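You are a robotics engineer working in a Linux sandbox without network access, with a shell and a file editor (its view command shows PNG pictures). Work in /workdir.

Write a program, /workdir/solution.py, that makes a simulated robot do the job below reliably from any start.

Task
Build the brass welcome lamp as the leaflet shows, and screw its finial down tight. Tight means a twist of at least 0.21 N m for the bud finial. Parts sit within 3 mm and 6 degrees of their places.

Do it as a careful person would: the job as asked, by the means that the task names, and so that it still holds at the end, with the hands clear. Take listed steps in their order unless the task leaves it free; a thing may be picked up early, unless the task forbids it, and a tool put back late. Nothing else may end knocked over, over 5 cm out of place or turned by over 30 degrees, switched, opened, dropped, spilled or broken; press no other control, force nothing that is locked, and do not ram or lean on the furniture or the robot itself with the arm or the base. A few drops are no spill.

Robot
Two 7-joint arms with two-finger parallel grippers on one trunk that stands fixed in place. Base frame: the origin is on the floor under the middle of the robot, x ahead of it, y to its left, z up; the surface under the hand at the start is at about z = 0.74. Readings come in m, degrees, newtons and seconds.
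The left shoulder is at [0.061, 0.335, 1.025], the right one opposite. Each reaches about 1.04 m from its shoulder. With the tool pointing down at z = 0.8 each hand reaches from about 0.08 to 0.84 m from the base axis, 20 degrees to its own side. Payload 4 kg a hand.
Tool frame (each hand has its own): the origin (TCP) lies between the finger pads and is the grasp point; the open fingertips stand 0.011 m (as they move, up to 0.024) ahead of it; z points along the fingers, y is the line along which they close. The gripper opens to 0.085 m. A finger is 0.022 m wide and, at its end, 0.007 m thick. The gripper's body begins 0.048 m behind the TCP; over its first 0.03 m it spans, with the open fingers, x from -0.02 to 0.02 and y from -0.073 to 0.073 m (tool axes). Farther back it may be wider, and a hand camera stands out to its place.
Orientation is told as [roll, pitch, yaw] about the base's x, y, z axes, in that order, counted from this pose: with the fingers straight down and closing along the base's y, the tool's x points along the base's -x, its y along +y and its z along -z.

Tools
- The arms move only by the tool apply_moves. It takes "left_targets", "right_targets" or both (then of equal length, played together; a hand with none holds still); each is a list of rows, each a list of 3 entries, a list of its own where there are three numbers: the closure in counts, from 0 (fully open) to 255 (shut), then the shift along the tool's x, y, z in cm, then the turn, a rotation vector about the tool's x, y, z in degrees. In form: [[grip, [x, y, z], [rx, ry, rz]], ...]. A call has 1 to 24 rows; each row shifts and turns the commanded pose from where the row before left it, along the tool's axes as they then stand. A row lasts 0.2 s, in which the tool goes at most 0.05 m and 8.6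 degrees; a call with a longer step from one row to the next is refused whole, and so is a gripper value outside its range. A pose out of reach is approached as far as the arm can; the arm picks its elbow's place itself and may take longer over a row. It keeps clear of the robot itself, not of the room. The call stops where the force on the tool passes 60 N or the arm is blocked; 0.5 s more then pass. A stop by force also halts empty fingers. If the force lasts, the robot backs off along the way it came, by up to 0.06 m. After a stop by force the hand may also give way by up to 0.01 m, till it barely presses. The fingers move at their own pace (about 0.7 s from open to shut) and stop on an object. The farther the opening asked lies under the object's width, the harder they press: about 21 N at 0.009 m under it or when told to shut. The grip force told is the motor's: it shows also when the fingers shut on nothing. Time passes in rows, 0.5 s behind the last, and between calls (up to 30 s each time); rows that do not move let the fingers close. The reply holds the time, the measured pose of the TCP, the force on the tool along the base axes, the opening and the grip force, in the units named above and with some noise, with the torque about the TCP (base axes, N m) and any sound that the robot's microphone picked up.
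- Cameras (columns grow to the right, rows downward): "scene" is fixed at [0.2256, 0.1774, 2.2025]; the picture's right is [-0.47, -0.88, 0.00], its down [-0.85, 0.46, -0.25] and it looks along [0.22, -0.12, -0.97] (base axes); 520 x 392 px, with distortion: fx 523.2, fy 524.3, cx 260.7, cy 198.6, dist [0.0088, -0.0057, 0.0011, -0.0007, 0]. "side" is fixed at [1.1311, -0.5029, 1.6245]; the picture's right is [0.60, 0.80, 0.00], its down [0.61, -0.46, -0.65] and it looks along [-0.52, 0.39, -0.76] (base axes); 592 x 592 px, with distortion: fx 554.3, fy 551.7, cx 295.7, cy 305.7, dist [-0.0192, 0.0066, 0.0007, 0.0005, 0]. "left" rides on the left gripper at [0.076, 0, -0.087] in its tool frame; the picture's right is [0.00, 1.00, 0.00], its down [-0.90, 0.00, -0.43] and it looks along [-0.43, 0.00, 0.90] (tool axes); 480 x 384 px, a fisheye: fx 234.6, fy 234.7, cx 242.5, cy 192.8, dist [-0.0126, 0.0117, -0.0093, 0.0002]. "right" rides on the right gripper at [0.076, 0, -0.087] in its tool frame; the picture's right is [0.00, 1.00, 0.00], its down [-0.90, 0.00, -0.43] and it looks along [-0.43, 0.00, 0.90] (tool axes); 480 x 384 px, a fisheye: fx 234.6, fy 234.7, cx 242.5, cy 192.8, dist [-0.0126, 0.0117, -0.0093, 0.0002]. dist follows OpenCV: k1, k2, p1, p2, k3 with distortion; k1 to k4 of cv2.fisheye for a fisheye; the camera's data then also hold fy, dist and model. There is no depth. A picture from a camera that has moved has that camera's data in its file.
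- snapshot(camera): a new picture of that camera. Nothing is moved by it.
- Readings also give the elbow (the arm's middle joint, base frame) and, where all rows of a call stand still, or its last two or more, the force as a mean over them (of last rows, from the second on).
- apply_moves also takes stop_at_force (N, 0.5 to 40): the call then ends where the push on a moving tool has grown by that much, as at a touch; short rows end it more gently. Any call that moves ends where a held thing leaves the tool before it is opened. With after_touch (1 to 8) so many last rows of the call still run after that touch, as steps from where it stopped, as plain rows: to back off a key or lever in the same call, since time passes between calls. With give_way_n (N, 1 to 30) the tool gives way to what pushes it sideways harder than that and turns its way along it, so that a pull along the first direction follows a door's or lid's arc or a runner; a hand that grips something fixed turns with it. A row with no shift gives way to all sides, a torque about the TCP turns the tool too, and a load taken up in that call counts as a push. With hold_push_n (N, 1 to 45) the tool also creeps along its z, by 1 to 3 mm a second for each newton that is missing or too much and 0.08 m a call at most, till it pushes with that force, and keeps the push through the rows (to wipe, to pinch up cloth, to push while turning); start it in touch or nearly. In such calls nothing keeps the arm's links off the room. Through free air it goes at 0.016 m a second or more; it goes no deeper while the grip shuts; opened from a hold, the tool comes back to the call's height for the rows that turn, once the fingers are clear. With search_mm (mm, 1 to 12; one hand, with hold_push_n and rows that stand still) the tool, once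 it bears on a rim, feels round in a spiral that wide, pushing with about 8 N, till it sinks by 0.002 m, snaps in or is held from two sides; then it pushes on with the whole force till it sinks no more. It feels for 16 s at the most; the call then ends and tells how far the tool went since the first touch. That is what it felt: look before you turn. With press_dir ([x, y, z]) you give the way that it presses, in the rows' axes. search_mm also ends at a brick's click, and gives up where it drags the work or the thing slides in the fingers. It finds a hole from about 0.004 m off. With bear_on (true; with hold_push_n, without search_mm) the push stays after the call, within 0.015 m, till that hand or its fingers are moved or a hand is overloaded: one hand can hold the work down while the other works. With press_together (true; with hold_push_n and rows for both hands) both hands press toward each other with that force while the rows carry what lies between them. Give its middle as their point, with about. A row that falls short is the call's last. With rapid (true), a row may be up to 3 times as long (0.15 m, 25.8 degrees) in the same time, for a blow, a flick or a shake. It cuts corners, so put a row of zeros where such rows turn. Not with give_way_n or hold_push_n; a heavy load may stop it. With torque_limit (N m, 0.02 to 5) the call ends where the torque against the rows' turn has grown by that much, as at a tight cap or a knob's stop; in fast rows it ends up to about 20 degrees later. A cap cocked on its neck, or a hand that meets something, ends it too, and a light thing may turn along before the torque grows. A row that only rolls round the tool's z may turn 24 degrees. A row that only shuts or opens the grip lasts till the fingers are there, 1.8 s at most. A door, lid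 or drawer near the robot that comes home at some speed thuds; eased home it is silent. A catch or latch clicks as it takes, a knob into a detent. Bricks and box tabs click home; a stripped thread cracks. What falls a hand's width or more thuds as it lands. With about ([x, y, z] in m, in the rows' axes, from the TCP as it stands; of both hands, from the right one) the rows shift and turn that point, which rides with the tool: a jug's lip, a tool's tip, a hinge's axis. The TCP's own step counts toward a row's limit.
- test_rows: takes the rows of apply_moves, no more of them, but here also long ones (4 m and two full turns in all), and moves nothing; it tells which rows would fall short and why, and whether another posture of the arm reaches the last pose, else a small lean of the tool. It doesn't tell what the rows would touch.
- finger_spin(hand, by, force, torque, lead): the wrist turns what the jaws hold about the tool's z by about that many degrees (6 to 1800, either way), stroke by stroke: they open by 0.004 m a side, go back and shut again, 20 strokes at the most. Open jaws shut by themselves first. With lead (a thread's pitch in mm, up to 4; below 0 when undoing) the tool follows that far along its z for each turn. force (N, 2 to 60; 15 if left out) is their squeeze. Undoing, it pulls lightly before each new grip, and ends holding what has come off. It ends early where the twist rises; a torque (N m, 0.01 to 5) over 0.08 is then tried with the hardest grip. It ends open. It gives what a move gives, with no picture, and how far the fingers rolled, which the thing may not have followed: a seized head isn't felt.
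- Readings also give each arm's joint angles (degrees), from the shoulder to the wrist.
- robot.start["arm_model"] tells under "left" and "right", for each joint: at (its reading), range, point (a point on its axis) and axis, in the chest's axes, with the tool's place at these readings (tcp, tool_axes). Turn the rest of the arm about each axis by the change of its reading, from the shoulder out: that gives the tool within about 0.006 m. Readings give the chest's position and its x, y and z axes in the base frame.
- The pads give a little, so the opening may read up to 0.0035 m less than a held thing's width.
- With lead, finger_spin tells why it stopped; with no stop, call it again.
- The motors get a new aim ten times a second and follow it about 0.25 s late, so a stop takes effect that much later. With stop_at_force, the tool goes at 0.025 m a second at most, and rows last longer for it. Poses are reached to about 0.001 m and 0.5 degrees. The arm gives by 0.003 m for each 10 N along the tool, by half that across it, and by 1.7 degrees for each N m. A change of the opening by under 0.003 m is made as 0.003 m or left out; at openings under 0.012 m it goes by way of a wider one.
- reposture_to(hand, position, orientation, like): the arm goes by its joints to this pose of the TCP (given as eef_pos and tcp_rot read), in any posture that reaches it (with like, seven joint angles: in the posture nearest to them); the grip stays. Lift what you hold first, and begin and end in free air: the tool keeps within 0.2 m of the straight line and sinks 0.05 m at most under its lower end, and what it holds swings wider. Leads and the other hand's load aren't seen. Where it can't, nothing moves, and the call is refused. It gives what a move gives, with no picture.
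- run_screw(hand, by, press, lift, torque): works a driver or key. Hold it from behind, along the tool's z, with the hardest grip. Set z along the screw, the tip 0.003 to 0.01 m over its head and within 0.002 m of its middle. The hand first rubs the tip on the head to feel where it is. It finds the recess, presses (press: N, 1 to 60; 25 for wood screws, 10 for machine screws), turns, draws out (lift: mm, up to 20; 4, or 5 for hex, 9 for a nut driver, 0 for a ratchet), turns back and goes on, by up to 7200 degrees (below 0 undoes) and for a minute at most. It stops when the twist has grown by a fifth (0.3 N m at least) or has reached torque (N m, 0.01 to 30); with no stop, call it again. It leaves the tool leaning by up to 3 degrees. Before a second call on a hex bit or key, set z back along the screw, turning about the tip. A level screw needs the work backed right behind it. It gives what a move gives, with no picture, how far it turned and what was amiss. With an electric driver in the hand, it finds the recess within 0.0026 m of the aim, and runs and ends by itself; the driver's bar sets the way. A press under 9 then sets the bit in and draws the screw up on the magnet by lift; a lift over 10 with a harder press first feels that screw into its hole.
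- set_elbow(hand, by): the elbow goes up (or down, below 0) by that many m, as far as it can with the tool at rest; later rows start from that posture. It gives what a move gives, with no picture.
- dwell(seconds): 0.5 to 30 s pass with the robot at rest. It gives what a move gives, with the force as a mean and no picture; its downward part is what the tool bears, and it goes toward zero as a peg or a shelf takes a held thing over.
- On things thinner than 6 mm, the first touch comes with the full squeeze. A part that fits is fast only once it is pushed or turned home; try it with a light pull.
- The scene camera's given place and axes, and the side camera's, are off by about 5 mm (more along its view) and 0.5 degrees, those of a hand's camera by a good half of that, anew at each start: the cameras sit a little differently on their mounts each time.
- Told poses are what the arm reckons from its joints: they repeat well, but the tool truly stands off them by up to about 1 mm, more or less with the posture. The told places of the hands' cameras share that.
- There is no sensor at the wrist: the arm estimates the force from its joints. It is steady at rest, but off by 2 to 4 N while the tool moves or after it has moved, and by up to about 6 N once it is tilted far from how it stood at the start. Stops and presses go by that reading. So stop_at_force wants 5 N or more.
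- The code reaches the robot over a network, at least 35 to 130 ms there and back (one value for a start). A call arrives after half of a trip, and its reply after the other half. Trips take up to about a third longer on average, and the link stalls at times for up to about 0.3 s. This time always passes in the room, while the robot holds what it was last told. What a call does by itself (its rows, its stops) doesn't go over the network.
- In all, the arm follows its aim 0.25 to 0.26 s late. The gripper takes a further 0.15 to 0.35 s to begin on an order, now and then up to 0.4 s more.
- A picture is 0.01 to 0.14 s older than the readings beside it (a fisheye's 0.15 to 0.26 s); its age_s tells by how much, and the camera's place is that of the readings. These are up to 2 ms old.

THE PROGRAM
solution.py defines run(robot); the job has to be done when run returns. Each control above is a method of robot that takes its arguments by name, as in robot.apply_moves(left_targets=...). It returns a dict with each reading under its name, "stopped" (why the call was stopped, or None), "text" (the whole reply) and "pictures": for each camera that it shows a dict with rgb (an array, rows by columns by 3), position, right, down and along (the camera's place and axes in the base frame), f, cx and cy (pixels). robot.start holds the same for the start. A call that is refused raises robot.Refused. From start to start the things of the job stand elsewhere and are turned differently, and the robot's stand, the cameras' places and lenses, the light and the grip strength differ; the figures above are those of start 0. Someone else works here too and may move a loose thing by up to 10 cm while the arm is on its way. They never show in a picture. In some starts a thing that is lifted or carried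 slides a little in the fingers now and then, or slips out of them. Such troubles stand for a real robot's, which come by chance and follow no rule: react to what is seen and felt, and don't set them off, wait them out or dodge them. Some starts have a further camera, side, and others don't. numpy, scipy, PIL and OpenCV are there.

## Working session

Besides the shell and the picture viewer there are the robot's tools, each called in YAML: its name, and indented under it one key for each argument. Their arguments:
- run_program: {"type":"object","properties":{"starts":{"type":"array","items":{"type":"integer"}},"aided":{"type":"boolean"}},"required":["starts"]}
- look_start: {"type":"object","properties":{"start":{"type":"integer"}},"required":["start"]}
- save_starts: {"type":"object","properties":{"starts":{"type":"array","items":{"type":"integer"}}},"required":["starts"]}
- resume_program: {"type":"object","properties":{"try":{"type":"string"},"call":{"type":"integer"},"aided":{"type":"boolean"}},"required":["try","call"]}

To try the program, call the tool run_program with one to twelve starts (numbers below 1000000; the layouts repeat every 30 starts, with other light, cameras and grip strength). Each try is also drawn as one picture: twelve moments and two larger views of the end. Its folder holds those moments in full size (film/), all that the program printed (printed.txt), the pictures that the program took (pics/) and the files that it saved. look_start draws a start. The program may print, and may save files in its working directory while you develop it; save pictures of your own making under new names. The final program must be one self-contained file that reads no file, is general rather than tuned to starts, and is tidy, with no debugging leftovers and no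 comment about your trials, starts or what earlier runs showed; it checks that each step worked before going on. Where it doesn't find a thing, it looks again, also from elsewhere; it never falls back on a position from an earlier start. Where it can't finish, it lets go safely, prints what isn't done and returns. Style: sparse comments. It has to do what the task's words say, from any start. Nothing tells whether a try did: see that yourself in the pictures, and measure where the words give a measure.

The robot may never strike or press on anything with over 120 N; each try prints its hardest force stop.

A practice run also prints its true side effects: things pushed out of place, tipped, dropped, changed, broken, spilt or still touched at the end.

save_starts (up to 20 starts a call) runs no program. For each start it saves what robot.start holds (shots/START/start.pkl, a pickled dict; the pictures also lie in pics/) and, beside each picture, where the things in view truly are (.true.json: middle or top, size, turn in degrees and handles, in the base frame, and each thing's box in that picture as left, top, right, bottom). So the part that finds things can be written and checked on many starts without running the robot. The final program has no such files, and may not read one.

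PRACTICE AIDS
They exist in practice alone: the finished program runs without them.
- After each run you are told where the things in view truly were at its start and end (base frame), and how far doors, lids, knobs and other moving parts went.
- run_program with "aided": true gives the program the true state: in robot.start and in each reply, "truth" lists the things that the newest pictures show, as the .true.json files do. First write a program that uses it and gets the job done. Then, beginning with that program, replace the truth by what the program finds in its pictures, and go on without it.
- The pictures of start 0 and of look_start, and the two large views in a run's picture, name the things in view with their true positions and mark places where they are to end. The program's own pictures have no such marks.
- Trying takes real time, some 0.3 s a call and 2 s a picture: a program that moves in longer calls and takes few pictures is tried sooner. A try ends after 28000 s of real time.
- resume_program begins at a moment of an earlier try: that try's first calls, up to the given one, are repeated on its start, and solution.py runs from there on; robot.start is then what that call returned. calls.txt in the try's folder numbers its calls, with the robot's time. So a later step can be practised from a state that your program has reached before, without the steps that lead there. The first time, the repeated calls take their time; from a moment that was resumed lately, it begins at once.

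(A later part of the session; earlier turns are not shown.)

run_program:
  starts: [0]

```text
start 0: the program ran to its end; ended at 89 s after 60 calls; force stops 0; side effects: none; picture: runs/009_start0/film.png
truly, at the start (base frame, m): lamp foot middle [0.683, -0.118, 0.858], turned 89.0 degrees; bell sleeve middle [0.716, 0.008, 0.758], turned 82.0 degrees; large drip dish middle [0.654, 0.178, 0.749], turned -70.0 degrees; ball sleeve middle [0.564, -0.039, 0.76], turned -37.0 degrees; arm hub middle [0.559, 0.363, 0.752], turned -52.0 degrees; lamp arm middle [0.447, -0.259, 0.75], turned 179.0 degrees; oil cup middle [0.798, 0.048, 0.753], turned -26.0 degrees; lamp arm middle [0.69, -0.394, 0.75], turned -22.0 degrees; oil cup middle [0.637, -0.233, 0.753], turned 130.0 degrees; lamp arm middle [0.439, -0.356, 0.75], turned 125.0 degrees; oil cup middle [0.646, -0.311, 0.753], turned -49.0 degrees; lamp arm middle [0.55, -0.517, 0.75], turned -101.0 degrees; oil cup middle [0.72, -0.308, 0.753], turned -68.0 degrees; lamp arm middle [0.539, -0.322, 0.756], turned -77.0 degrees; oil cup middle [0.795, -0.256, 0.753], turned 114.0 degrees; lamp arm middle [0.707, -0.539, 0.75], turned 78.0 degrees
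truly, at the end (base frame, m): lamp foot middle [0.683, -0.118, 0.858], turned 89.0 degrees; bell sleeve middle [0.716, 0.008, 0.758], turned 82.0 degrees; large drip dish middle [0.654, 0.178, 0.749], turned -70.0 degrees; ball sleeve middle [0.564, -0.039, 0.76], turned -37.0 degrees; arm hub middle [0.559, 0.363, 0.752], turned -52.0 degrees; lamp arm middle [0.447, -0.259, 0.75], turned 179.0 degrees; oil cup middle [0.798, 0.048, 0.753], turned -26.0 degrees; lamp arm middle [0.69, -0.394, 0.75], turned -22.0 degrees; oil cup middle [0.637, -0.233, 0.753], turned 130.0 degrees; lamp arm middle [0.439, -0.356, 0.75], turned 125.0 degrees; oil cup middle [0.646, -0.311, 0.753], turned -49.0 degrees; lamp arm middle [0.55, -0.517, 0.75], turned -101.0 degrees; oil cup middle [0.72, -0.308, 0.753], turned -68.0 degrees; lamp arm middle [0.539, -0.322, 0.756], turned -77.0 degrees; oil cup middle [0.795, -0.256, 0.753], turned 114.0 degrees; lamp arm middle [0.707, -0.539, 0.75], turned 78.0 degrees
 a turn about the tool's z of: [160.0, -310.0]", 'chest position: [0.0001, 0.0, 1.0249]', 'chest axes: [[1.0, 0.0, 0.0], [0.0, 1.0, 0.0], [0.0, 0.0, 1.0]]', "stopped in row 15 (left hand): the force on the tool changed by as much as was asked; the commanded pose now lies on the row's line, as far along as the tool got"]
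t 76.3 cmd [0.4502 0.2201 0.764 ] err [0. 0. 0.] [-0.   0.  -0.1] F [-0.9, -0.2, 1.6] [12.4, 38.9, -4.6, 114.2, 6.5, 27.2, 68.4] None
t 77.5 cmd [0.45  0.22  0.769] err [-0.5  0.4 -0.5] [-0.1 -0.4 -0.2] F [0.1, -0.6, -0.2] [12.2, 38.0, -4.8, 114.7, 6.5, 27.2, 68.5] None
t 78.5 cmd [0.45  0.22  0.768] err [-0.5  0.1 -0.5] [-0.1 -0.3 -0.2] F [-0.4, -0.3, -0.1] [12.2, 38.2, -4.7, 114.7, 6.5, 27.0, 68.5] None
t 79.6 cmd [0.45  0.22  0.767] err [-0.5  0.5 -0.4] [-0.1 -0.3 -0.2] F [-0.3, -0.6, 0.7] [12.2, 38.3, -4.7, 114.7, 6.5, 26.9, 68.5] None
t 80.6 cmd [0.45  0.22  0.766] err [-0.6  0.3 -0.4] [-0.1 -0.3 -0.2] F [-0.3, -0.1, 0.9] [12.2, 38.5, -4.7, 114.7, 6.5, 26.7, 68.4] None
t 81.6 cmd [0.45  0.22  0.765] err [-0.6  0.3 -0.5] [-0.1 -0.3 -0.2] F [-0.8, -0.4, 2.0] [12.2, 38.6, -4.7, 114.8, 6.6, 26.5, 68.4] None
t 82.7 cmd [0.45  0.22  0.764] err [-0.4  0.3 -0.2] [-0.1 -0.4 -0.2] F [0.0, 0.0, 3.3] [12.3, 38.7, -4.7, 114.8, 6.6, 26.4, 68.4] None
t 83.7 cmd [0.45  0.22  0.763] err [-0.4  0.3  0.8] [-0.1 -0.4 -0.2] F [-0.3, 0.0, 5.1] [12.3, 38.7, -4.6, 114.8, 6.6, 26.4, 68.4] None
t 84.7 cmd [0.45  0.22  0.762] err [-0.4  0.3  1.8] [-0.1 -0.4 -0.2] F [-0.8, 0.3, 7.5] [12.3, 38.7, -4.6, 114.8, 6.6, 26.4, 68.4] None
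t 85.7 cmd [0.45  0.22  0.761] err [-0.4  0.3  2.7] [-0.1 -0.4 -0.2] F [-1.4, 0.5, 9.7] [12.3, 38.7, -4.6, 114.8, 6.6, 26.4, 68.3] None
t 86.8 cmd [0.45 0.22 0.76] err [-0.4  0.3  3.7] [-0.1 -0.4 -0.2] F [-1.8, 0.7, 12.0] [12.3, 38.7, -4.6, 114.8, 6.6, 26.4, 68.3] None
t 87.8 cmd [0.45  0.22  0.759] err [-0.4  0.3  4.7] [-0.  -0.4 -0.2] F [-2.4, 0.8, 14.4] [12.3, 38.7, -4.6, 114.8, 6.6, 26.4, 68.3] None
t 88.6 cmd [0.45 0.22 0.8 ] err [-0.3  0.1  0. ] [-0.1 -0.5 -0.2] F [0.5, 0.4, -0.5] [11.4, 34.0, -5.9, 113.6, 6.2, 32.1, 68.7] None
dict_keys(['stopped', 'text', 'time', 'left_eef_pos', 'left_tcp_rot', 'left_ft_force', 'left_moment', 'left_width', 'left_gripper_force', 'left_joint angles', 'left_elbow', 'right_eef_pos', 'right_tcp_rot', 'right_ft_force', 'right_moment', 'right_width', 'right_gripper_force', 'right_joint angles', 'right_elbow', "left joints allow a turn about the tool's z of", 'chest position', 'chest axes', 'pictures'])
```

```bash
cd /workdir; cat $(ls -d runs/* | tail -1)/printed.txt | cut -c1-420
```

```text
mv right 4 t 2.2 [0.4015, -0.4989, 1.1003] [0.0, -0.1, 0.0] F [-1.3, 0.0, -0.8] M [0.06, -0.21, -0.02] w 0.0853 0.1 None [] 0.56
t 5.2 cmd [0.45 0.22 0.9 ] err [-0.4 -0.5 -0.3] [0.1 0.  0.2] F [0.5, -0.6, -0.6] [10.9, 23.4, -6.5, 106.9, 3.5, 50.0, 70.6] None
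t 6.0 cmd [0.45 0.22 0.9 ] err [-0.4 -0.5  0.1] [ 0.2 -0.1  0.1] F [0.6, -0.5, -0.8] [11.0, 23.3, -6.5, 106.9, 3.6, 50.0, 70.7] None
t 7.5 cmd [0.45 0.22 0.9 ] err [-0.4 -0.5  0. ] [ 0.2 -0.1  0.1] F [0.6, -0.5, -0.7] [11.0, 23.3, -6.5, 106.9, 3.6, 50.0, 70.7] None
t 10.3 cmd [0.45 0.22 0.9 ] err [-0.4 -0.5  0. ] [ 0.2 -0.1  0.1] F [0.6, -0.7, -0.8] [11.0, 23.3, -6.5, 106.9, 3.6, 50.0, 70.7] None
t 11.3 cmd [0.4503 0.22   0.9   ] err [-0.7 -0.5  0. ] [ 0.2 -0.1  0.1] F [0.5, -0.6, -0.7] [11.0, 23.3, -6.5, 106.9, 3.6, 50.0, 70.7] None
t 12.4 cmd [0.4506 0.22   0.9   ] err [-1.  -0.5  0. ] [ 0.2 -0.1  0.1] F [0.6, -0.7, -0.8] [11.0, 23.3, -6.5, 106.9, 3.6, 50.0, 70.7] None
t 13.4 cmd [0.4509 0.22   0.9   ] err [-0.7  0.3  0.1] [ 0.2 -0.1  0.1] F [1.1, -0.5, -0.3] [10.8, 23.3, -6.5, 106.8, 3.6, 50.0, 70.8] None
t 14.4 cmd [0.4506 0.22   0.9   ] err [-0.4  0.3  0.1] [ 0.2 -0.1  0.1] F [1.3, -0.6, -0.3] [10.8, 23.3, -6.5, 106.8, 3.6, 50.0, 70.8] None
t 15.4 cmd [0.4503 0.22   0.9   ] err [-0.1  0.3  0.1] [ 0.2 -0.1  0.1] F [1.3, -0.6, -0.5] [10.8, 23.3, -6.5, 106.9, 3.6, 50.0, 70.8] None
t 16.5 cmd [0.45 0.22 0.9 ] err [0.2 0.3 0.1] [ 0.2 -0.1  0.1] F [1.3, -0.4, -0.2] [10.8, 23.3, -6.5, 106.9, 3.6, 50.0, 70.8] None
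t 17.5 cmd [0.45   0.2205 0.9   ] err [-0.7  0.3  0.1] [ 0.2 -0.1  0.1] F [1.1, -1.0, -0.3] [10.8, 23.2, -6.5, 107.1, 3.6, 49.9, 70.8] None
t 18.5 cmd [0.45  0.221 0.9  ] err [-0.7 -0.3  0. ] [ 0.2 -0.1  0.1] F [1.2, -1.2, -0.3] [10.8, 23.2, -6.5, 107.0, 3.6, 49.9, 70.8] None
t 19.6 cmd [0.45   0.2205 0.9   ] err [-0.7  0.2  0. ] [ 0.2 -0.1  0.1] F [1.2, -1.1, -0.3] [10.8, 23.2, -6.5, 107.0, 3.6, 49.9, 70.8] None
t 20.6 cmd [0.45 0.22 0.9 ] err [ 0.   0.3 -0.1] [ 0.2 -0.1  0.1] F [0.6, 0.0, 0.3] [10.8, 23.4, -6.5, 106.8, 3.6, 50.0, 70.8] None
t 21.6 cmd [0.45 0.22 0.89] err [-1.   0.3 -0.7] [0.2 0.  0.1] F [0.1, -0.2, 1.8] [10.9, 24.3, -6.5, 107.9, 3.8, 48.1, 70.5] None
t 22.7 cmd [0.45 0.22 0.88] err [-0.4  0.1 -0.3] [0.2 0.  0.1] F [-1.3, 0.2, 1.1] [11.0, 25.3, -6.4, 108.5, 4.0, 46.4, 70.3] None
t 23.7 cmd [0.45 0.22 0.89] err [-0.7  0.2 -0.1] [ 0.2 -0.1  0.1] F [0.5, 1.2, -0.7] [10.8, 24.2, -6.6, 107.9, 3.9, 48.1, 70.5] None
t 24.8 cmd [0.47 0.22 0.89] err [-0.5  0.1 -0.1] [0.2 0.  0.1] F [-1.7, 0.0, -0.9] [10.3, 26.4, -6.5, 104.1, 4.0, 49.8, 71.2] None
t 25.8 cmd [0.45 0.22 0.89] err [-0.4 -0.1 -0.3] [ 0.2 -0.1  0.1] F [2.8, 0.6, -0.5] [10.7, 24.3, -6.8, 107.8, 4.0, 48.1, 70.3] None
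t 26.8 cmd [0.45 0.24 0.89] err [-0.9  0.  -0.4] [ 0.2 -0.1  0.1] F [0.1, -1.5, -0.8] [8.0, 23.7, -6.7, 108.8, 3.9, 47.7, 73.2] None
t 27.9 cmd [0.45 0.22 0.89] err [-0.1  0.3 -0.4] [ 0.2 -0.1  0.1] F [0.4, 1.0, -0.7] [10.6, 24.3, -7.0, 107.7, 4.2, 48.2, 70.2] None
t 30.5 cmd [0.45 0.22 0.89] err [-0.6 -0.4  0. ] [-0.14  0.14  0.  ] F [1.0, -0.5, -1.4] [43.8, 25.2, 3.0, 121.1, 52.1, 44.3, 52.2] None
t 32.1 cmd [0.45 0.22 0.99] err [-0.7 -0.6 -0.1] [-0.14  0.14  0.  ] F [-1.2, -0.4, -2.2] [40.8, 14.1, -0.8, 112.8, 42.1, 58.7, 69.1] None
t 34.0 cmd [0.45 0.22 0.98] err [-0.5  0.1 -1. ] [-0.14  0.14  0.  ] F [0.3, -0.4, 0.4] [40.9, 15.1, -0.7, 113.9, 43.0, 57.1, 67.4] None
t 36.2 cmd [0.45 0.22 0.94] err [-0.1 -0.1 -1. ] [-0.07  0.07  0.  ] F [-0.2, -1.4, 2.3] [41.4, 19.3, 0.0, 117.5, 46.8, 51.5, 60.9] None
t 39.0 cmd [0.45 0.22 0.89] err [-0.3  0.  -0.6] [-0.14  0.14  0.  ] F [1.1, -0.3, 1.5] [42.7, 25.3, 1.7, 121.1, 52.6, 44.8, 51.7] None
t 40.6 cmd [0.45 0.22 0.99] err [-1.5 -0.5 -1. ] [-0.2   0.08 -0.06] F [-1.0, -0.3, 0.3] [39.8, 14.2, -2.1, 112.9, 42.5, 58.8, 68.5] None
t 42.5 cmd [0.45 0.22 0.98] err [-0.6  0.2 -0.9] [-0.14  0.14  0.  ] F [-0.7, -2.5, 0.1] [39.8, 15.1, -2.0, 113.8, 43.3, 57.4, 67.2] None
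t 44.7 cmd [0.45 0.22 0.94] err [-0.6 -0.6 -1.3] [-0.07  0.07  0.  ] F [-0.2, -0.4, 1.0] [42.4, 19.2, 1.1, 117.5, 46.4, 51.3, 61.1] None
t 47.6 cmd [0.45 0.22 0.89] err [-0.9 -0.8 -0.9] [-0.14  0.14  0.  ] F [0.9, -1.2, 0.9] [43.6, 25.3, 2.7, 121.1, 52.2, 44.4, 51.9] None
t 49.2 cmd [0.45 0.22 0.99] err [-1.6  0.  -1. ] [-0.14  0.14  0.  ] F [0.5, -1.5, -1.4] [40.6, 14.1, -1.1, 113.0, 42.2, 58.6, 68.8] None
t 51.0 cmd [0.45 0.22 0.98] err [-0.7 -0.7 -0.8] [-0.14  0.14  0.  ] F [-0.6, -2.6, -0.1] [40.7, 15.1, -1.0, 113.8, 43.0, 57.3, 67.3] None
t 53.3 cmd [0.45 0.22 0.94] err [-0.8 -0.6 -1.3] [-0.07  0.07  0.  ] F [1.2, -1.4, -1.2] [41.3, 19.3, -0.3, 117.6, 46.9, 51.6, 60.6] None
t 56.1 cmd [0.45 0.22 0.89] err [-0.9 -0.8 -1.6] [-0.14  0.14  0.  ] F [-1.1, -1.7, -0.1] [42.6, 25.4, 1.4, 121.1, 52.8, 44.8, 51.3] None
t 58.7 cmd [0.45 0.22 0.89] err [-0.7 -0.5 -1. ] [ 0.1 -0.  -0.1] F [0.7, -0.2, -0.5] [11.5, 24.3, -5.7, 107.8, 3.3, 48.1, 71.2] None
t 60.4 cmd [0.45  0.22  0.769] err [-1.5 -0.8 -1.5] [ 0.1  0.1 -0.2] F [-0.3, 0.4, 1.1] [12.7, 38.3, -4.4, 114.3, 6.1, 27.7, 68.6] None
t 61.6 cmd [0.45  0.22  0.759] err [-0.9 -1.2  4.9] [ 0.1 -0.  -0.2] F [-0.2, 0.3, 3.5] [12.8, 38.8, -4.3, 114.3, 6.2, 27.1, 68.5] stopped in row 3 (left hand): the force on the tool changed by as much as was asked; the commanded pose now lies on the row's line, as far along as the tool got
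['time: 61.6', 'left_eef_pos: [0.4491, 0.2188, 0.7639]', 'left_tcp_rot: [0.0, -0.1, 89.8]', 'left_ft_force: [-0.2, 0.3, 3.5]', 'left_moment: [-0.02, 0.06, 0.09]', 'left_width: 0.0', 'left_gripper_force: 16.9', 'left_joint angles: [12.8, 38.8, -4.3, 114.3, 6.2, 27.1, 68.5]', 'left_elbow: [0.318, 0.2769, 1.3529]', "left joints allow a turn about the tool's z of: [160.0, -310.0]", 'chest position: [0.0001, 0.0, 1.0249]'
t 62.5 cmd [0.4491 0.2188 0.7639] err [-0.2  0.   0. ] [0. 0. 0.] F [-0.3, 0.2, 2.8] [12.8, 38.8, -4.3, 114.3, 6.2, 27.1, 68.5] None
t 63.8 cmd [0.45  0.22  0.769] err [-0.4 -0.2 -0.2] [0.1 0.  0.4] F [-1.0, -0.6, -1.7] [12.6, 38.2, -4.4, 114.2, 6.0, 27.9, 68.3] None
t 65.4 cmd [0.45  0.22  0.759] err [0.2 0.3 4.8] [0.1 0.  0.4] F [-0.6, 1.8, 1.0] [12.5, 38.9, -4.3, 114.2, 6.1, 27.2, 68.3] stopped in row 5 (left hand): the force on the tool changed by as much as was asked; the commanded pose now lies on the row's line, as far along as the tool got
['time: 65.4', 'left_eef_pos: [0.4502, 0.2203, 0.7638]', 'left_tcp_rot: [0.0, -0.1, 90.4]', 'left_ft_force: [-0.6, 1.8, 1.0]', 'left_moment: [-0.24, 0.02, 0.03]', 'left_width: 0.0', 'left_gripper_force: 17.4', 'left_joint angles: [12.5, 38.9, -4.3, 114.2, 6.1, 27.2, 68.3]', 'left_elbow: [0.319, 0.278, 1.3531]', "left joints allow a turn about the tool's z of: [160.0, -310.0]", 'chest position: [0.0001, 0.0, 1.0249]',
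t 66.2 cmd [0.4502 0.2203 0.7638] err [-0.9  0.5 -0.1] [ 0.  -0.  -0.1] F [-0.3, 0.9, -0.1] [12.5, 38.8, -4.3, 114.4, 6.1, 27.1, 68.3] None
t 67.4 cmd [0.45  0.22  0.769] err [-0.8  0.1 -0.1] [-0.3  0.3 -0.1] F [-0.4, -0.5, -1.4] [11.6, 38.2, -5.2, 114.1, 6.0, 28.1, 69.2] None
t 69.7 cmd [0.45  0.22  0.759] err [-0.2 -0.1  4.9] [-0.3  0.3 -0.1] F [-1.3, 0.1, 1.5] [11.7, 38.9, -5.1, 114.1, 6.1, 27.4, 69.1] stopped in row 8 (left hand): the force on the tool changed by as much as was asked; the commanded pose now lies on the row's line, as far along as the tool got
['time: 69.7', 'left_eef_pos: [0.4498, 0.2199, 0.7639]', 'left_tcp_rot: [0.3, 0.3, 89.9]', 'left_ft_force: [-1.3, 0.1, 1.5]', 'left_moment: [0.05, -0.15, 0.14]', 'left_width: 0.0', 'left_gripper_force: 17.5', 'left_joint angles: [11.7, 38.9, -5.1, 114.1, 6.1, 27.4, 69.1]', 'left_elbow: [0.3199, 0.282, 1.352]', "left joints allow a turn about the tool's z of: [160.0, -310.0]", 'chest position: [0.0001, 0.0, 1.0249]', 
t 70.5 cmd [0.4498 0.2199 0.7639] err [0.1 0.  0. ] [0. 0. 0.] F [-1.1, 0.1, 1.3] [11.7, 38.9, -5.1, 114.1, 6.1, 27.4, 69.1] None
t 71.7 cmd [0.45  0.22  0.769] err [0.1 0.3 0. ] [ 0.1 -0.  -0.2] F [-0.7, 0.1, -0.1] [12.3, 38.2, -4.6, 114.1, 6.3, 28.0, 68.5] None
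t 75.5 cmd [0.45  0.22  0.759] err [0.2 0.1 5. ] [ 0.1 -0.  -0.1] F [-1.1, -0.2, 1.8] [12.4, 38.9, -4.6, 114.2, 6.5, 27.2, 68.4] stopped in row 15 (left hand): the force on the tool changed by as much as was asked; the commanded pose now lies on the row's line, as far along as the tool got
['time: 75.5', 'left_eef_pos: [0.4502, 0.2201, 0.764]', 'left_tcp_rot: [0.0, -0.1, 89.9]', 'left_ft_force: [-1.1, -0.2, 1.8]', 'left_moment: [0.04, -0.05, -0.09]', 'left_width: 0.0', 'left_gripper_force: 16.9', 'left_joint angles: [12.4, 38.9, -4.6, 114.2, 6.5, 27.2, 68.4]', 'left_elbow: [0.3189, 0.279, 1.3533]', "left joints allow a turn about the tool's z of: [160.0, -310.0]", 'chest position: [0.0001, 0.0, 1.0249]
t 76.3 cmd [0.4502 0.2201 0.764 ] err [0. 0. 0.] [-0.   0.  -0.1] F [-0.9, -0.2, 1.6] [12.4, 38.9, -4.6, 114.2, 6.5, 27.2, 68.4] None
t 77.5 cmd [0.45  0.22  0.769] err [-0.5  0.4 -0.5] [-0.1 -0.4 -0.2] F [0.1, -0.6, -0.2] [12.2, 38.0, -4.8, 114.7, 6.5, 27.2, 68.5] None
t 78.5 cmd [0.45  0.22  0.768] err [-0.5  0.1 -0.5] [-0.1 -0.3 -0.2] F [-0.4, -0.3, -0.1] [12.2, 38.2, -4.7, 114.7, 6.5, 27.0, 68.5] None
t 79.6 cmd [0.45  0.22  0.767] err [-0.5  0.5 -0.4] [-0.1 -0.3 -0.2] F [-0.3, -0.6, 0.7] [12.2, 38.3, -4.7, 114.7, 6.5, 26.9, 68.5] None
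t 80.6 cmd [0.45  0.22  0.766] err [-0.6  0.3 -0.4] [-0.1 -0.3 -0.2] F [-0.3, -0.1, 0.9] [12.2, 38.5, -4.7, 114.7, 6.5, 26.7, 68.4] None
t 81.6 cmd [0.45  0.22  0.765] err [-0.6  0.3 -0.5] [-0.1 -0.3 -0.2] F [-0.8, -0.4, 2.0] [12.2, 38.6, -4.7, 114.8, 6.6, 26.5, 68.4] None
t 82.7 cmd [0.45  0.22  0.764] err [-0.4  0.3 -0.2] [-0.1 -0.4 -0.2] F [0.0, 0.0, 3.3] [12.3, 38.7, -4.7, 114.8, 6.6, 26.4, 68.4] None
t 83.7 cmd [0.45  0.22  0.763] err [-0.4  0.3  0.8] [-0.1 -0.4 -0.2] F [-0.3, 0.0, 5.1] [12.3, 38.7, -4.6, 114.8, 6.6, 26.4, 68.4] None
t 84.7 cmd [0.45  0.22  0.762] err [-0.4  0.3  1.8] [-0.1 -0.4 -0.2] F [-0.8, 0.3, 7.5] [12.3, 38.7, -4.6, 114.8, 6.6, 26.4, 68.4] None
t 85.7 cmd [0.45  0.22  0.761] err [-0.4  0.3  2.7] [-0.1 -0.4 -0.2] F [-1.4, 0.5, 9.7] [12.3, 38.7, -4.6, 114.8, 6.6, 26.4, 68.3] None
t 86.8 cmd [0.45 0.22 0.76] err [-0.4  0.3  3.7] [-0.1 -0.4 -0.2] F [-1.8, 0.7, 12.0] [12.3, 38.7, -4.6, 114.8, 6.6, 26.4, 68.3] None
t 87.8 cmd [0.45  0.22  0.759] err [-0.4  0.3  4.7] [-0.  -0.4 -0.2] F [-2.4, 0.8, 14.4] [12.3, 38.7, -4.6, 114.8, 6.6, 26.4, 68.3] None
t 88.6 cmd [0.45 0.22 0.8 ] err [-0.3  0.1  0. ] [-0.1 -0.5 -0.2] F [0.5, 0.4, -0.5] [11.4, 34.0, -5.9, 113.6, 6.2, 32.1, 68.7] None
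dict_keys(['stopped', 'text', 'time', 'left_eef_pos', 'left_tcp_rot', 'left_ft_force', 'left_moment', 'left_width', 'left_gripper_force', 'left_joint angles', 'left_elbow', 'right_eef_pos', 'right_tcp_rot', 'right_ft_force', 'right_moment', 'right_width', 'right_gripper_force', 'right_joint angles', 'right_elbow', "left joints allow a turn about the tool's z of", 'chest position', 'chest axes', 'pictures'])
```

```bash
cd /workdir; ls; cat geo.py base.py truth.py mont.py rect.py
```

```text
base.py
ex1.py
geo.py
leaf.py
mont.py
pics
rect.py
runs
shots
solution.py
start0
truth.py
v
import numpy as np, cv2, json, pickle
from scipy.spatial.transform import Rotation as Rot
class Cam:
    def __init__(s,p):
        s.p=np.array(p['position'],float); s.R=np.array([p['right'],p['down'],p['along']],float).T
        u,_,v=np.linalg.svd(s.R); s.R=u@v
        s.K=np.array([[p['f'],0,p['cx']],[0,p['fy'],p['cy']],[0,0,1.]]); s.d=np.array(p['dist'],float); s.fish=p['model']=='fisheye'
        s.rgb=p.get('rgb')
    def proj(s,P):
        P=np.asarray(P,float); q=(P-s.p)@s.R
        if s.fish:
            r=np.hypot(q[...,0],q[...,1])+1e-12; t=np.arctan2(r,q[...,2]); t2=t*t; k=s.d
            g=t*(1+t2*(k[0]+t2*(k[1]+t2*(k[2]+t2*k[3]))))/r; x=q[...,0]*g; y=q[...,1]*g
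        else:
            a=q[...,0]/q[...,2]; b=q[...,1]/q[...,2]; r2=a*a+b*b; k=s.d; g=1+r2*(k[0]+r2*(k[1]+r2*k[4]))
            x=a*g+2*k[2]*a*b+k[3]*(r2+2*a*a); y=b*g+k[2]*(r2+2*b*b)+2*k[3]*a*b
        return np.stack([x*s.K[0,0]+s.K[0,2],y*s.K[1,1]+s.K[1,2]],-1)
    def ray(s,uv):
        uv=np.asarray(uv,float); sh=uv.shape[:-1]; u=uv.reshape(-1,2)
        if s.fish:
            x=(u[:,0]-s.K[0,2])/s.K[0,0]; y=(u[:,1]-s.K[1,2])/s.K[1,1]; rd=np.hypot(x,y)+1e-12; t=rd.copy(); k=s.d
            for _ in range(8):
                t2=t*t; t=rd/(1+t2*(k[0]+t2*(k[1]+t2*(k[2]+t2*k[3]))))
            d=np.stack([x/rd*np.sin(t),y/rd*np.sin(t),np.cos(t)],-1)
        else:
            n=cv2.undistortPoints(u.reshape(-1,1,2),s.K,s.d).reshape(-1,2); d=np.c_[n,np.ones(len(n))]; d/=np.linalg.norm(d,axis=1)[:,None]
        return (d@s.R.T).reshape(sh+(3,))
    def at_z(s,uv,z):
        d=s.ray(uv); return s.p+d*((z-s.p[2])/d[...,2])[...,None]
def load(path):
    p=json.load(open(path.replace('.png','.json'))); p['rgb']=cv2.imread(path)[...,::-1].copy(); return Cam(p)
def tri(obs):
    A=np.zeros((3,3)); b=np.zeros(3)
    for c,uv in obs:
        d=c.ray(np.array(uv,float)); M=np.eye(3)-np.outer(d,d); A+=M; b+=M@c.p
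    return np.linalg.solve(A,b)
import numpy as np, cv2, math, time, pickle
from scipy.spatial.transform import Rotation as Rot
R0=np.diag([-1.,1.,-1.])
def rpy(r,p,y): return Rot.from_euler('xyz',[r,p,y],degrees=True).as_matrix()@R0
class Bot:
    def __init__(s,robot):
        s.r=robot; s.last=robot.start; s.grip={'left':0,'right':0}; s.n=0
    def pose(s,h): return np.array(s.last[h+'_eef_pos']), rpy(*s.last[h+'_tcp_rot'])
    def rows(s,h,p,R,step=0.045,turn=8.0,start=None,grip=None):
        p0,Ra=start or s.pose(h); p=np.array(p,float)
        rv=Rot.from_matrix(Ra.T@R).as_rotvec()
        n=max(1,math.ceil(np.linalg.norm(p-p0)/step),math.ceil(np.degrees(np.linalg.norm(rv))/turn))
        out=[]
        for i in range(n):
            Ri=Ra@Rot.from_rotvec(rv*i/n).as_matrix()
            out.append([s.grip[h] if grip is None else grip,(Ri.T@(p-p0)/n*100).tolist(),np.degrees(rv/n).tolist()])
        return out
    def play(s,h,rows,**k):
        for i in range(0,len(rows),24):
            t=time.time()
            s.last=s.r.apply_moves(**{h+'_targets':rows[i:i+24]},**k)
            L=s.last
            print('mv',h,len(rows),'t',L['time'],L[h+'_eef_pos'],L[h+'_tcp_rot'],'F',L[h+'_ft_force'],'M',L[h+'_moment'],'w',L[h+'_width'],L[h+'_gripper_force'],L['stopped'],list(L.get('pictures',{})),round(time.time()-t,2))
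            if s.last['stopped']: break
        return s.last
    def go(s,h,p,R,step=0.045,turn=8.0,**k):
        return s.play(h,s.rows(h,p,R,step,turn),**k)
    def snap(s,c):
        t=time.time(); r=s.r.snapshot(camera=c); print('snap',c,round(time.time()-t,2)); return r['pictures'][c]
    def hold(s,h,g,n=1):
        s.grip[h]=g; return s.play(h,[[g,[0,0,0],[0,0,0]]]*n)
import json,glob,numpy as np
def truth(s):
    out=[]
    for f in sorted(glob.glob(f'shots/{s}/pics/*.true.json')):
        for t in json.load(open(f))['things']:
            if not any(o['name']==t['name'] and o['centre']==t['centre'] for o in out): out.append(t)
    return out
import sys, cv2, numpy as np
def mont(files, out, cols, scale=1.0, labels=None):
    ims=[cv2.imread(f) if isinstance(f,str) else f for f in files]
    ims=[cv2.resize(i,None,fx=scale,fy=scale,interpolation=cv2.INTER_CUBIC if scale>=1 else cv2.INTER_AREA) for i in ims]
    h=max(i.shape[0] for i in ims); w=max(i.shape[1] for i in ims)
    rows=(len(ims)+cols-1)//cols
    M=np.zeros((rows*h,cols*w,3),np.uint8)
    for k,i in enumerate(ims):
        r,c=divmod(k,cols); M[r*h:r*h+i.shape[0],c*w:c*w+i.shape[1]]=i
        l=labels[k] if labels else (files[k][-28:] if isinstance(files[k],str) else '')
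        cv2.putText(M,str(l),(c*w+3,r*h+14),0,0.45,(0,255,255),1)
    cv2.imwrite(out,M)
if __name__=='__main__':
    mont(sys.argv[4:],sys.argv[1],int(sys.argv[2]),float(sys.argv[3]))
from geo import *
from mont import mont
def rect(c,o,ex,ez,W,H,s=0.0001,grid=0.005,gain=1.0):
    U,V=np.meshgrid(np.arange(W[0],W[1],s),np.arange(H[1],H[0],-s))
    P=np.array(o)+U[...,None]*np.array(ex)+V[...,None]*np.array(ez)
    uv=c.proj(P).astype(np.float32); I=cv2.remap(c.rgb[...,::-1].copy(),uv[...,0],uv[...,1],cv2.INTER_CUBIC)
    I=(255*np.clip(I/255.*gain,0,1)**0.8).astype(np.uint8); J=I.copy()
    if grid:
        for g in np.arange(np.ceil(W[0]/grid),W[1]/grid):
            x=int(round((g*grid-W[0])/s)); cv2.line(J,(x,0),(x,J.shape[0]),(255,255,0) if g%2==0 else (128,128,0),1)
            if g%2==0: cv2.putText(I,'%d'%round(g*grid*1000),(x+2,J.shape[0]-5),0,0.4,(0,0,255),1);cv2.putText(J,'%d'%round(g*grid*1000),(x+2,J.shape[0]-5),0,0.4,(0,0,255),1)
        for g in np.arange(np.ceil(H[0]/grid),H[1]/grid):
            y=int(round((H[1]-g*grid)/s)); cv2.line(J,(0,y),(J.shape[1],y),(255,255,0) if g%2==0 else (128,128,0),1)
            if g%2==0: cv2.putText(I,'%d'%round(g*grid*1000),(2,y-2),0,0.4,(0,0,255),1);cv2.putText(J,'%d'%round(g*grid*1000),(2,y-2),0,0.4,(0,0,255),1)
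    return cv2.addWeighted(I,0.7,J,0.3,0)
```

View /workdir/start0/pics/000_side.png

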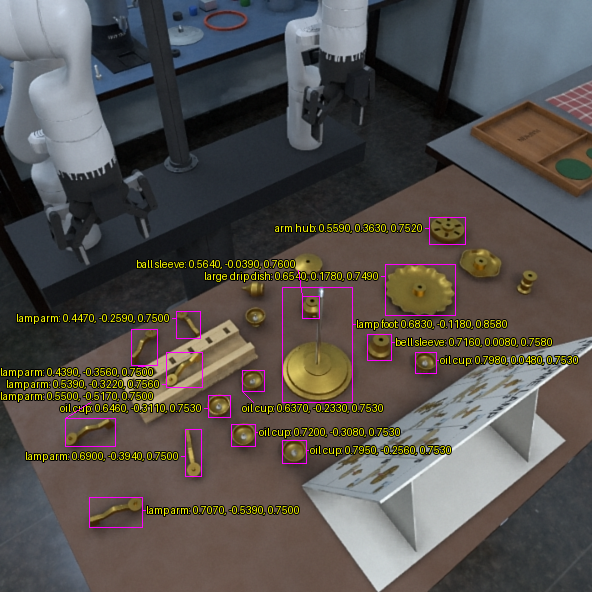

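View /workdir/start0/pics/000_scene.png

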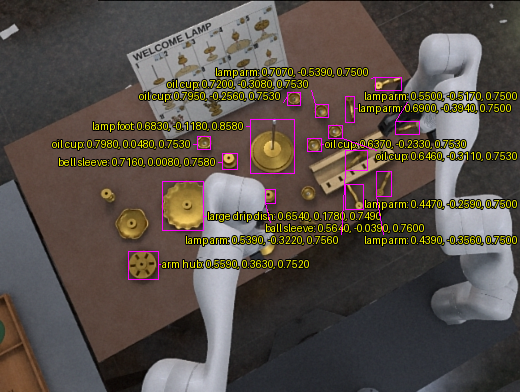

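```bash
cd /workdir; ls v | head -80; cat leaf.py; ls runs; cat ex1.py
```

```text
a.png
b.png
c.png
from geo import *
import glob
o=np.array([0.8602,0.1392,0.7445]); up=np.array([0.16,-0.0014,0.255]); up/=np.linalg.norm(up); rt=np.array([-0.0146,-0.419,0]); rt-=up*(rt@up); rt/=np.linalg.norm(rt)
s=0.0002
U,V=np.meshgrid(np.arange(0,0.42,s),np.arange(0.3,0,-s))
P=o+U[...,None]*rt+V[...,None]*up
best=np.full(U.shape,1e9); M=np.zeros(U.shape+(3,),np.uint8)
cells=[]
for f in sorted(glob.glob('runs/005_start0/pics/*.png'))[4:]:
    c=load(f); uv=c.proj(P).astype(np.float32)
    I=cv2.remap(c.rgb,uv[...,0],uv[...,1],cv2.INTER_CUBIC)
    d=np.linalg.norm(P-c.p,axis=-1)+((uv[...,1]>220)|(uv[...,1]<10))*1
    cells.append((I,d))
for r,(v0,v1) in enumerate(((0,0.113),(0.113,0.205),(0.205,0.3))):
    for k in range(5):
        sl=(slice(int(v0/s),int(v1/s)),slice(int(k*0.084/s),int((k+1)*0.084/s)))
        I,d=min(cells,key=lambda c:c[1][sl].mean()); M[sl]=np.clip(I[sl]*(200/np.percentile(I[sl],80)),0,255)
cv2.imwrite('v/a.png',M[...,::-1])
003_start4
004_start0
005_start0
006_start0
007_start0
008_start4
009_start0
def run(robot):
    b=Bot(robot)
    h='left'
    cp,cR=b.pose(h)
    def go(p,R,step=0.045,still=0,**k):
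        nonlocal cp,cR
        rows=b.rows(h,p,R,step,8.0,start=(cp,cR))+[[b.grip[h],[0,0,0],[0,0,0]]]*still
        b.last=robot.apply_moves(left_targets=rows,**k)
        cp,cR=np.array(p,float),R
        mp,mR=b.pose(h)
        print('t',b.last['time'],'cmd',cp.round(4),'err',((mp-cp)*1000).round(1),np.degrees(Rot.from_matrix(mR@cR.T).as_rotvec()).round(2),'F',b.last['left_ft_force'],b.last['left_joint angles'],b.last['stopped'])
        if b.last['stopped']: cp,cR=mp,mR; print([l for l in b.last['text'].split('\n') if 'right' not in l])
    b.go('right',[0.4,-0.5,1.1],rpy(0,0,0))
    R=rpy(0,0,90); p=np.array([0.45,0.22,0.9])
    go(p,R); go(p,R); go(p,R,still=3); go(p,R,still=10)
    for d in ([0.3,0,0],[0.3,0,0],[0.3,0,0],[-0.3,0,0],[-0.3,0,0],[-0.3,0,0],[0,0.5,0],[0,0.5,0],[0,-0.5,0],[0,-0.5,0],[0,0,-10],[0,0,-10],[0,0,10],[20,0,0],[-20,0,0],[0,20,0],[0,-20,0]):
        p=p+np.array(d)/1000; go(p,R,still=1)
    R=rpy(0,-35,45); go(p,R,still=2)
    for i in range(3):
        go(p+[0,0,0.1],R,still=2); go(p+[0,0,0.09],R,step=0.002,stop_at_force=5);go(p+[0,0,0.05],R,step=0.005,stop_at_force=5); go(p,R,step=0.005,stop_at_force=5)
    R=rpy(0,0,90); b.grip[h]=255; go(p,R,still=2)
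    for st in (0.005,0.002,0.001,0.0005):
        p[2]=0.769; go(p,R,still=2)
        go(p-[0,0,0.010],R,step=st,stop_at_force=5); go(cp,cR)
    p[2]=0.769; go(p,R,still=2)
    for i in range(10):
        p[2]-=0.001; go(p,R,still=1)
    p[2]=0.8; go(p,R)
    print(b.last.keys())
```

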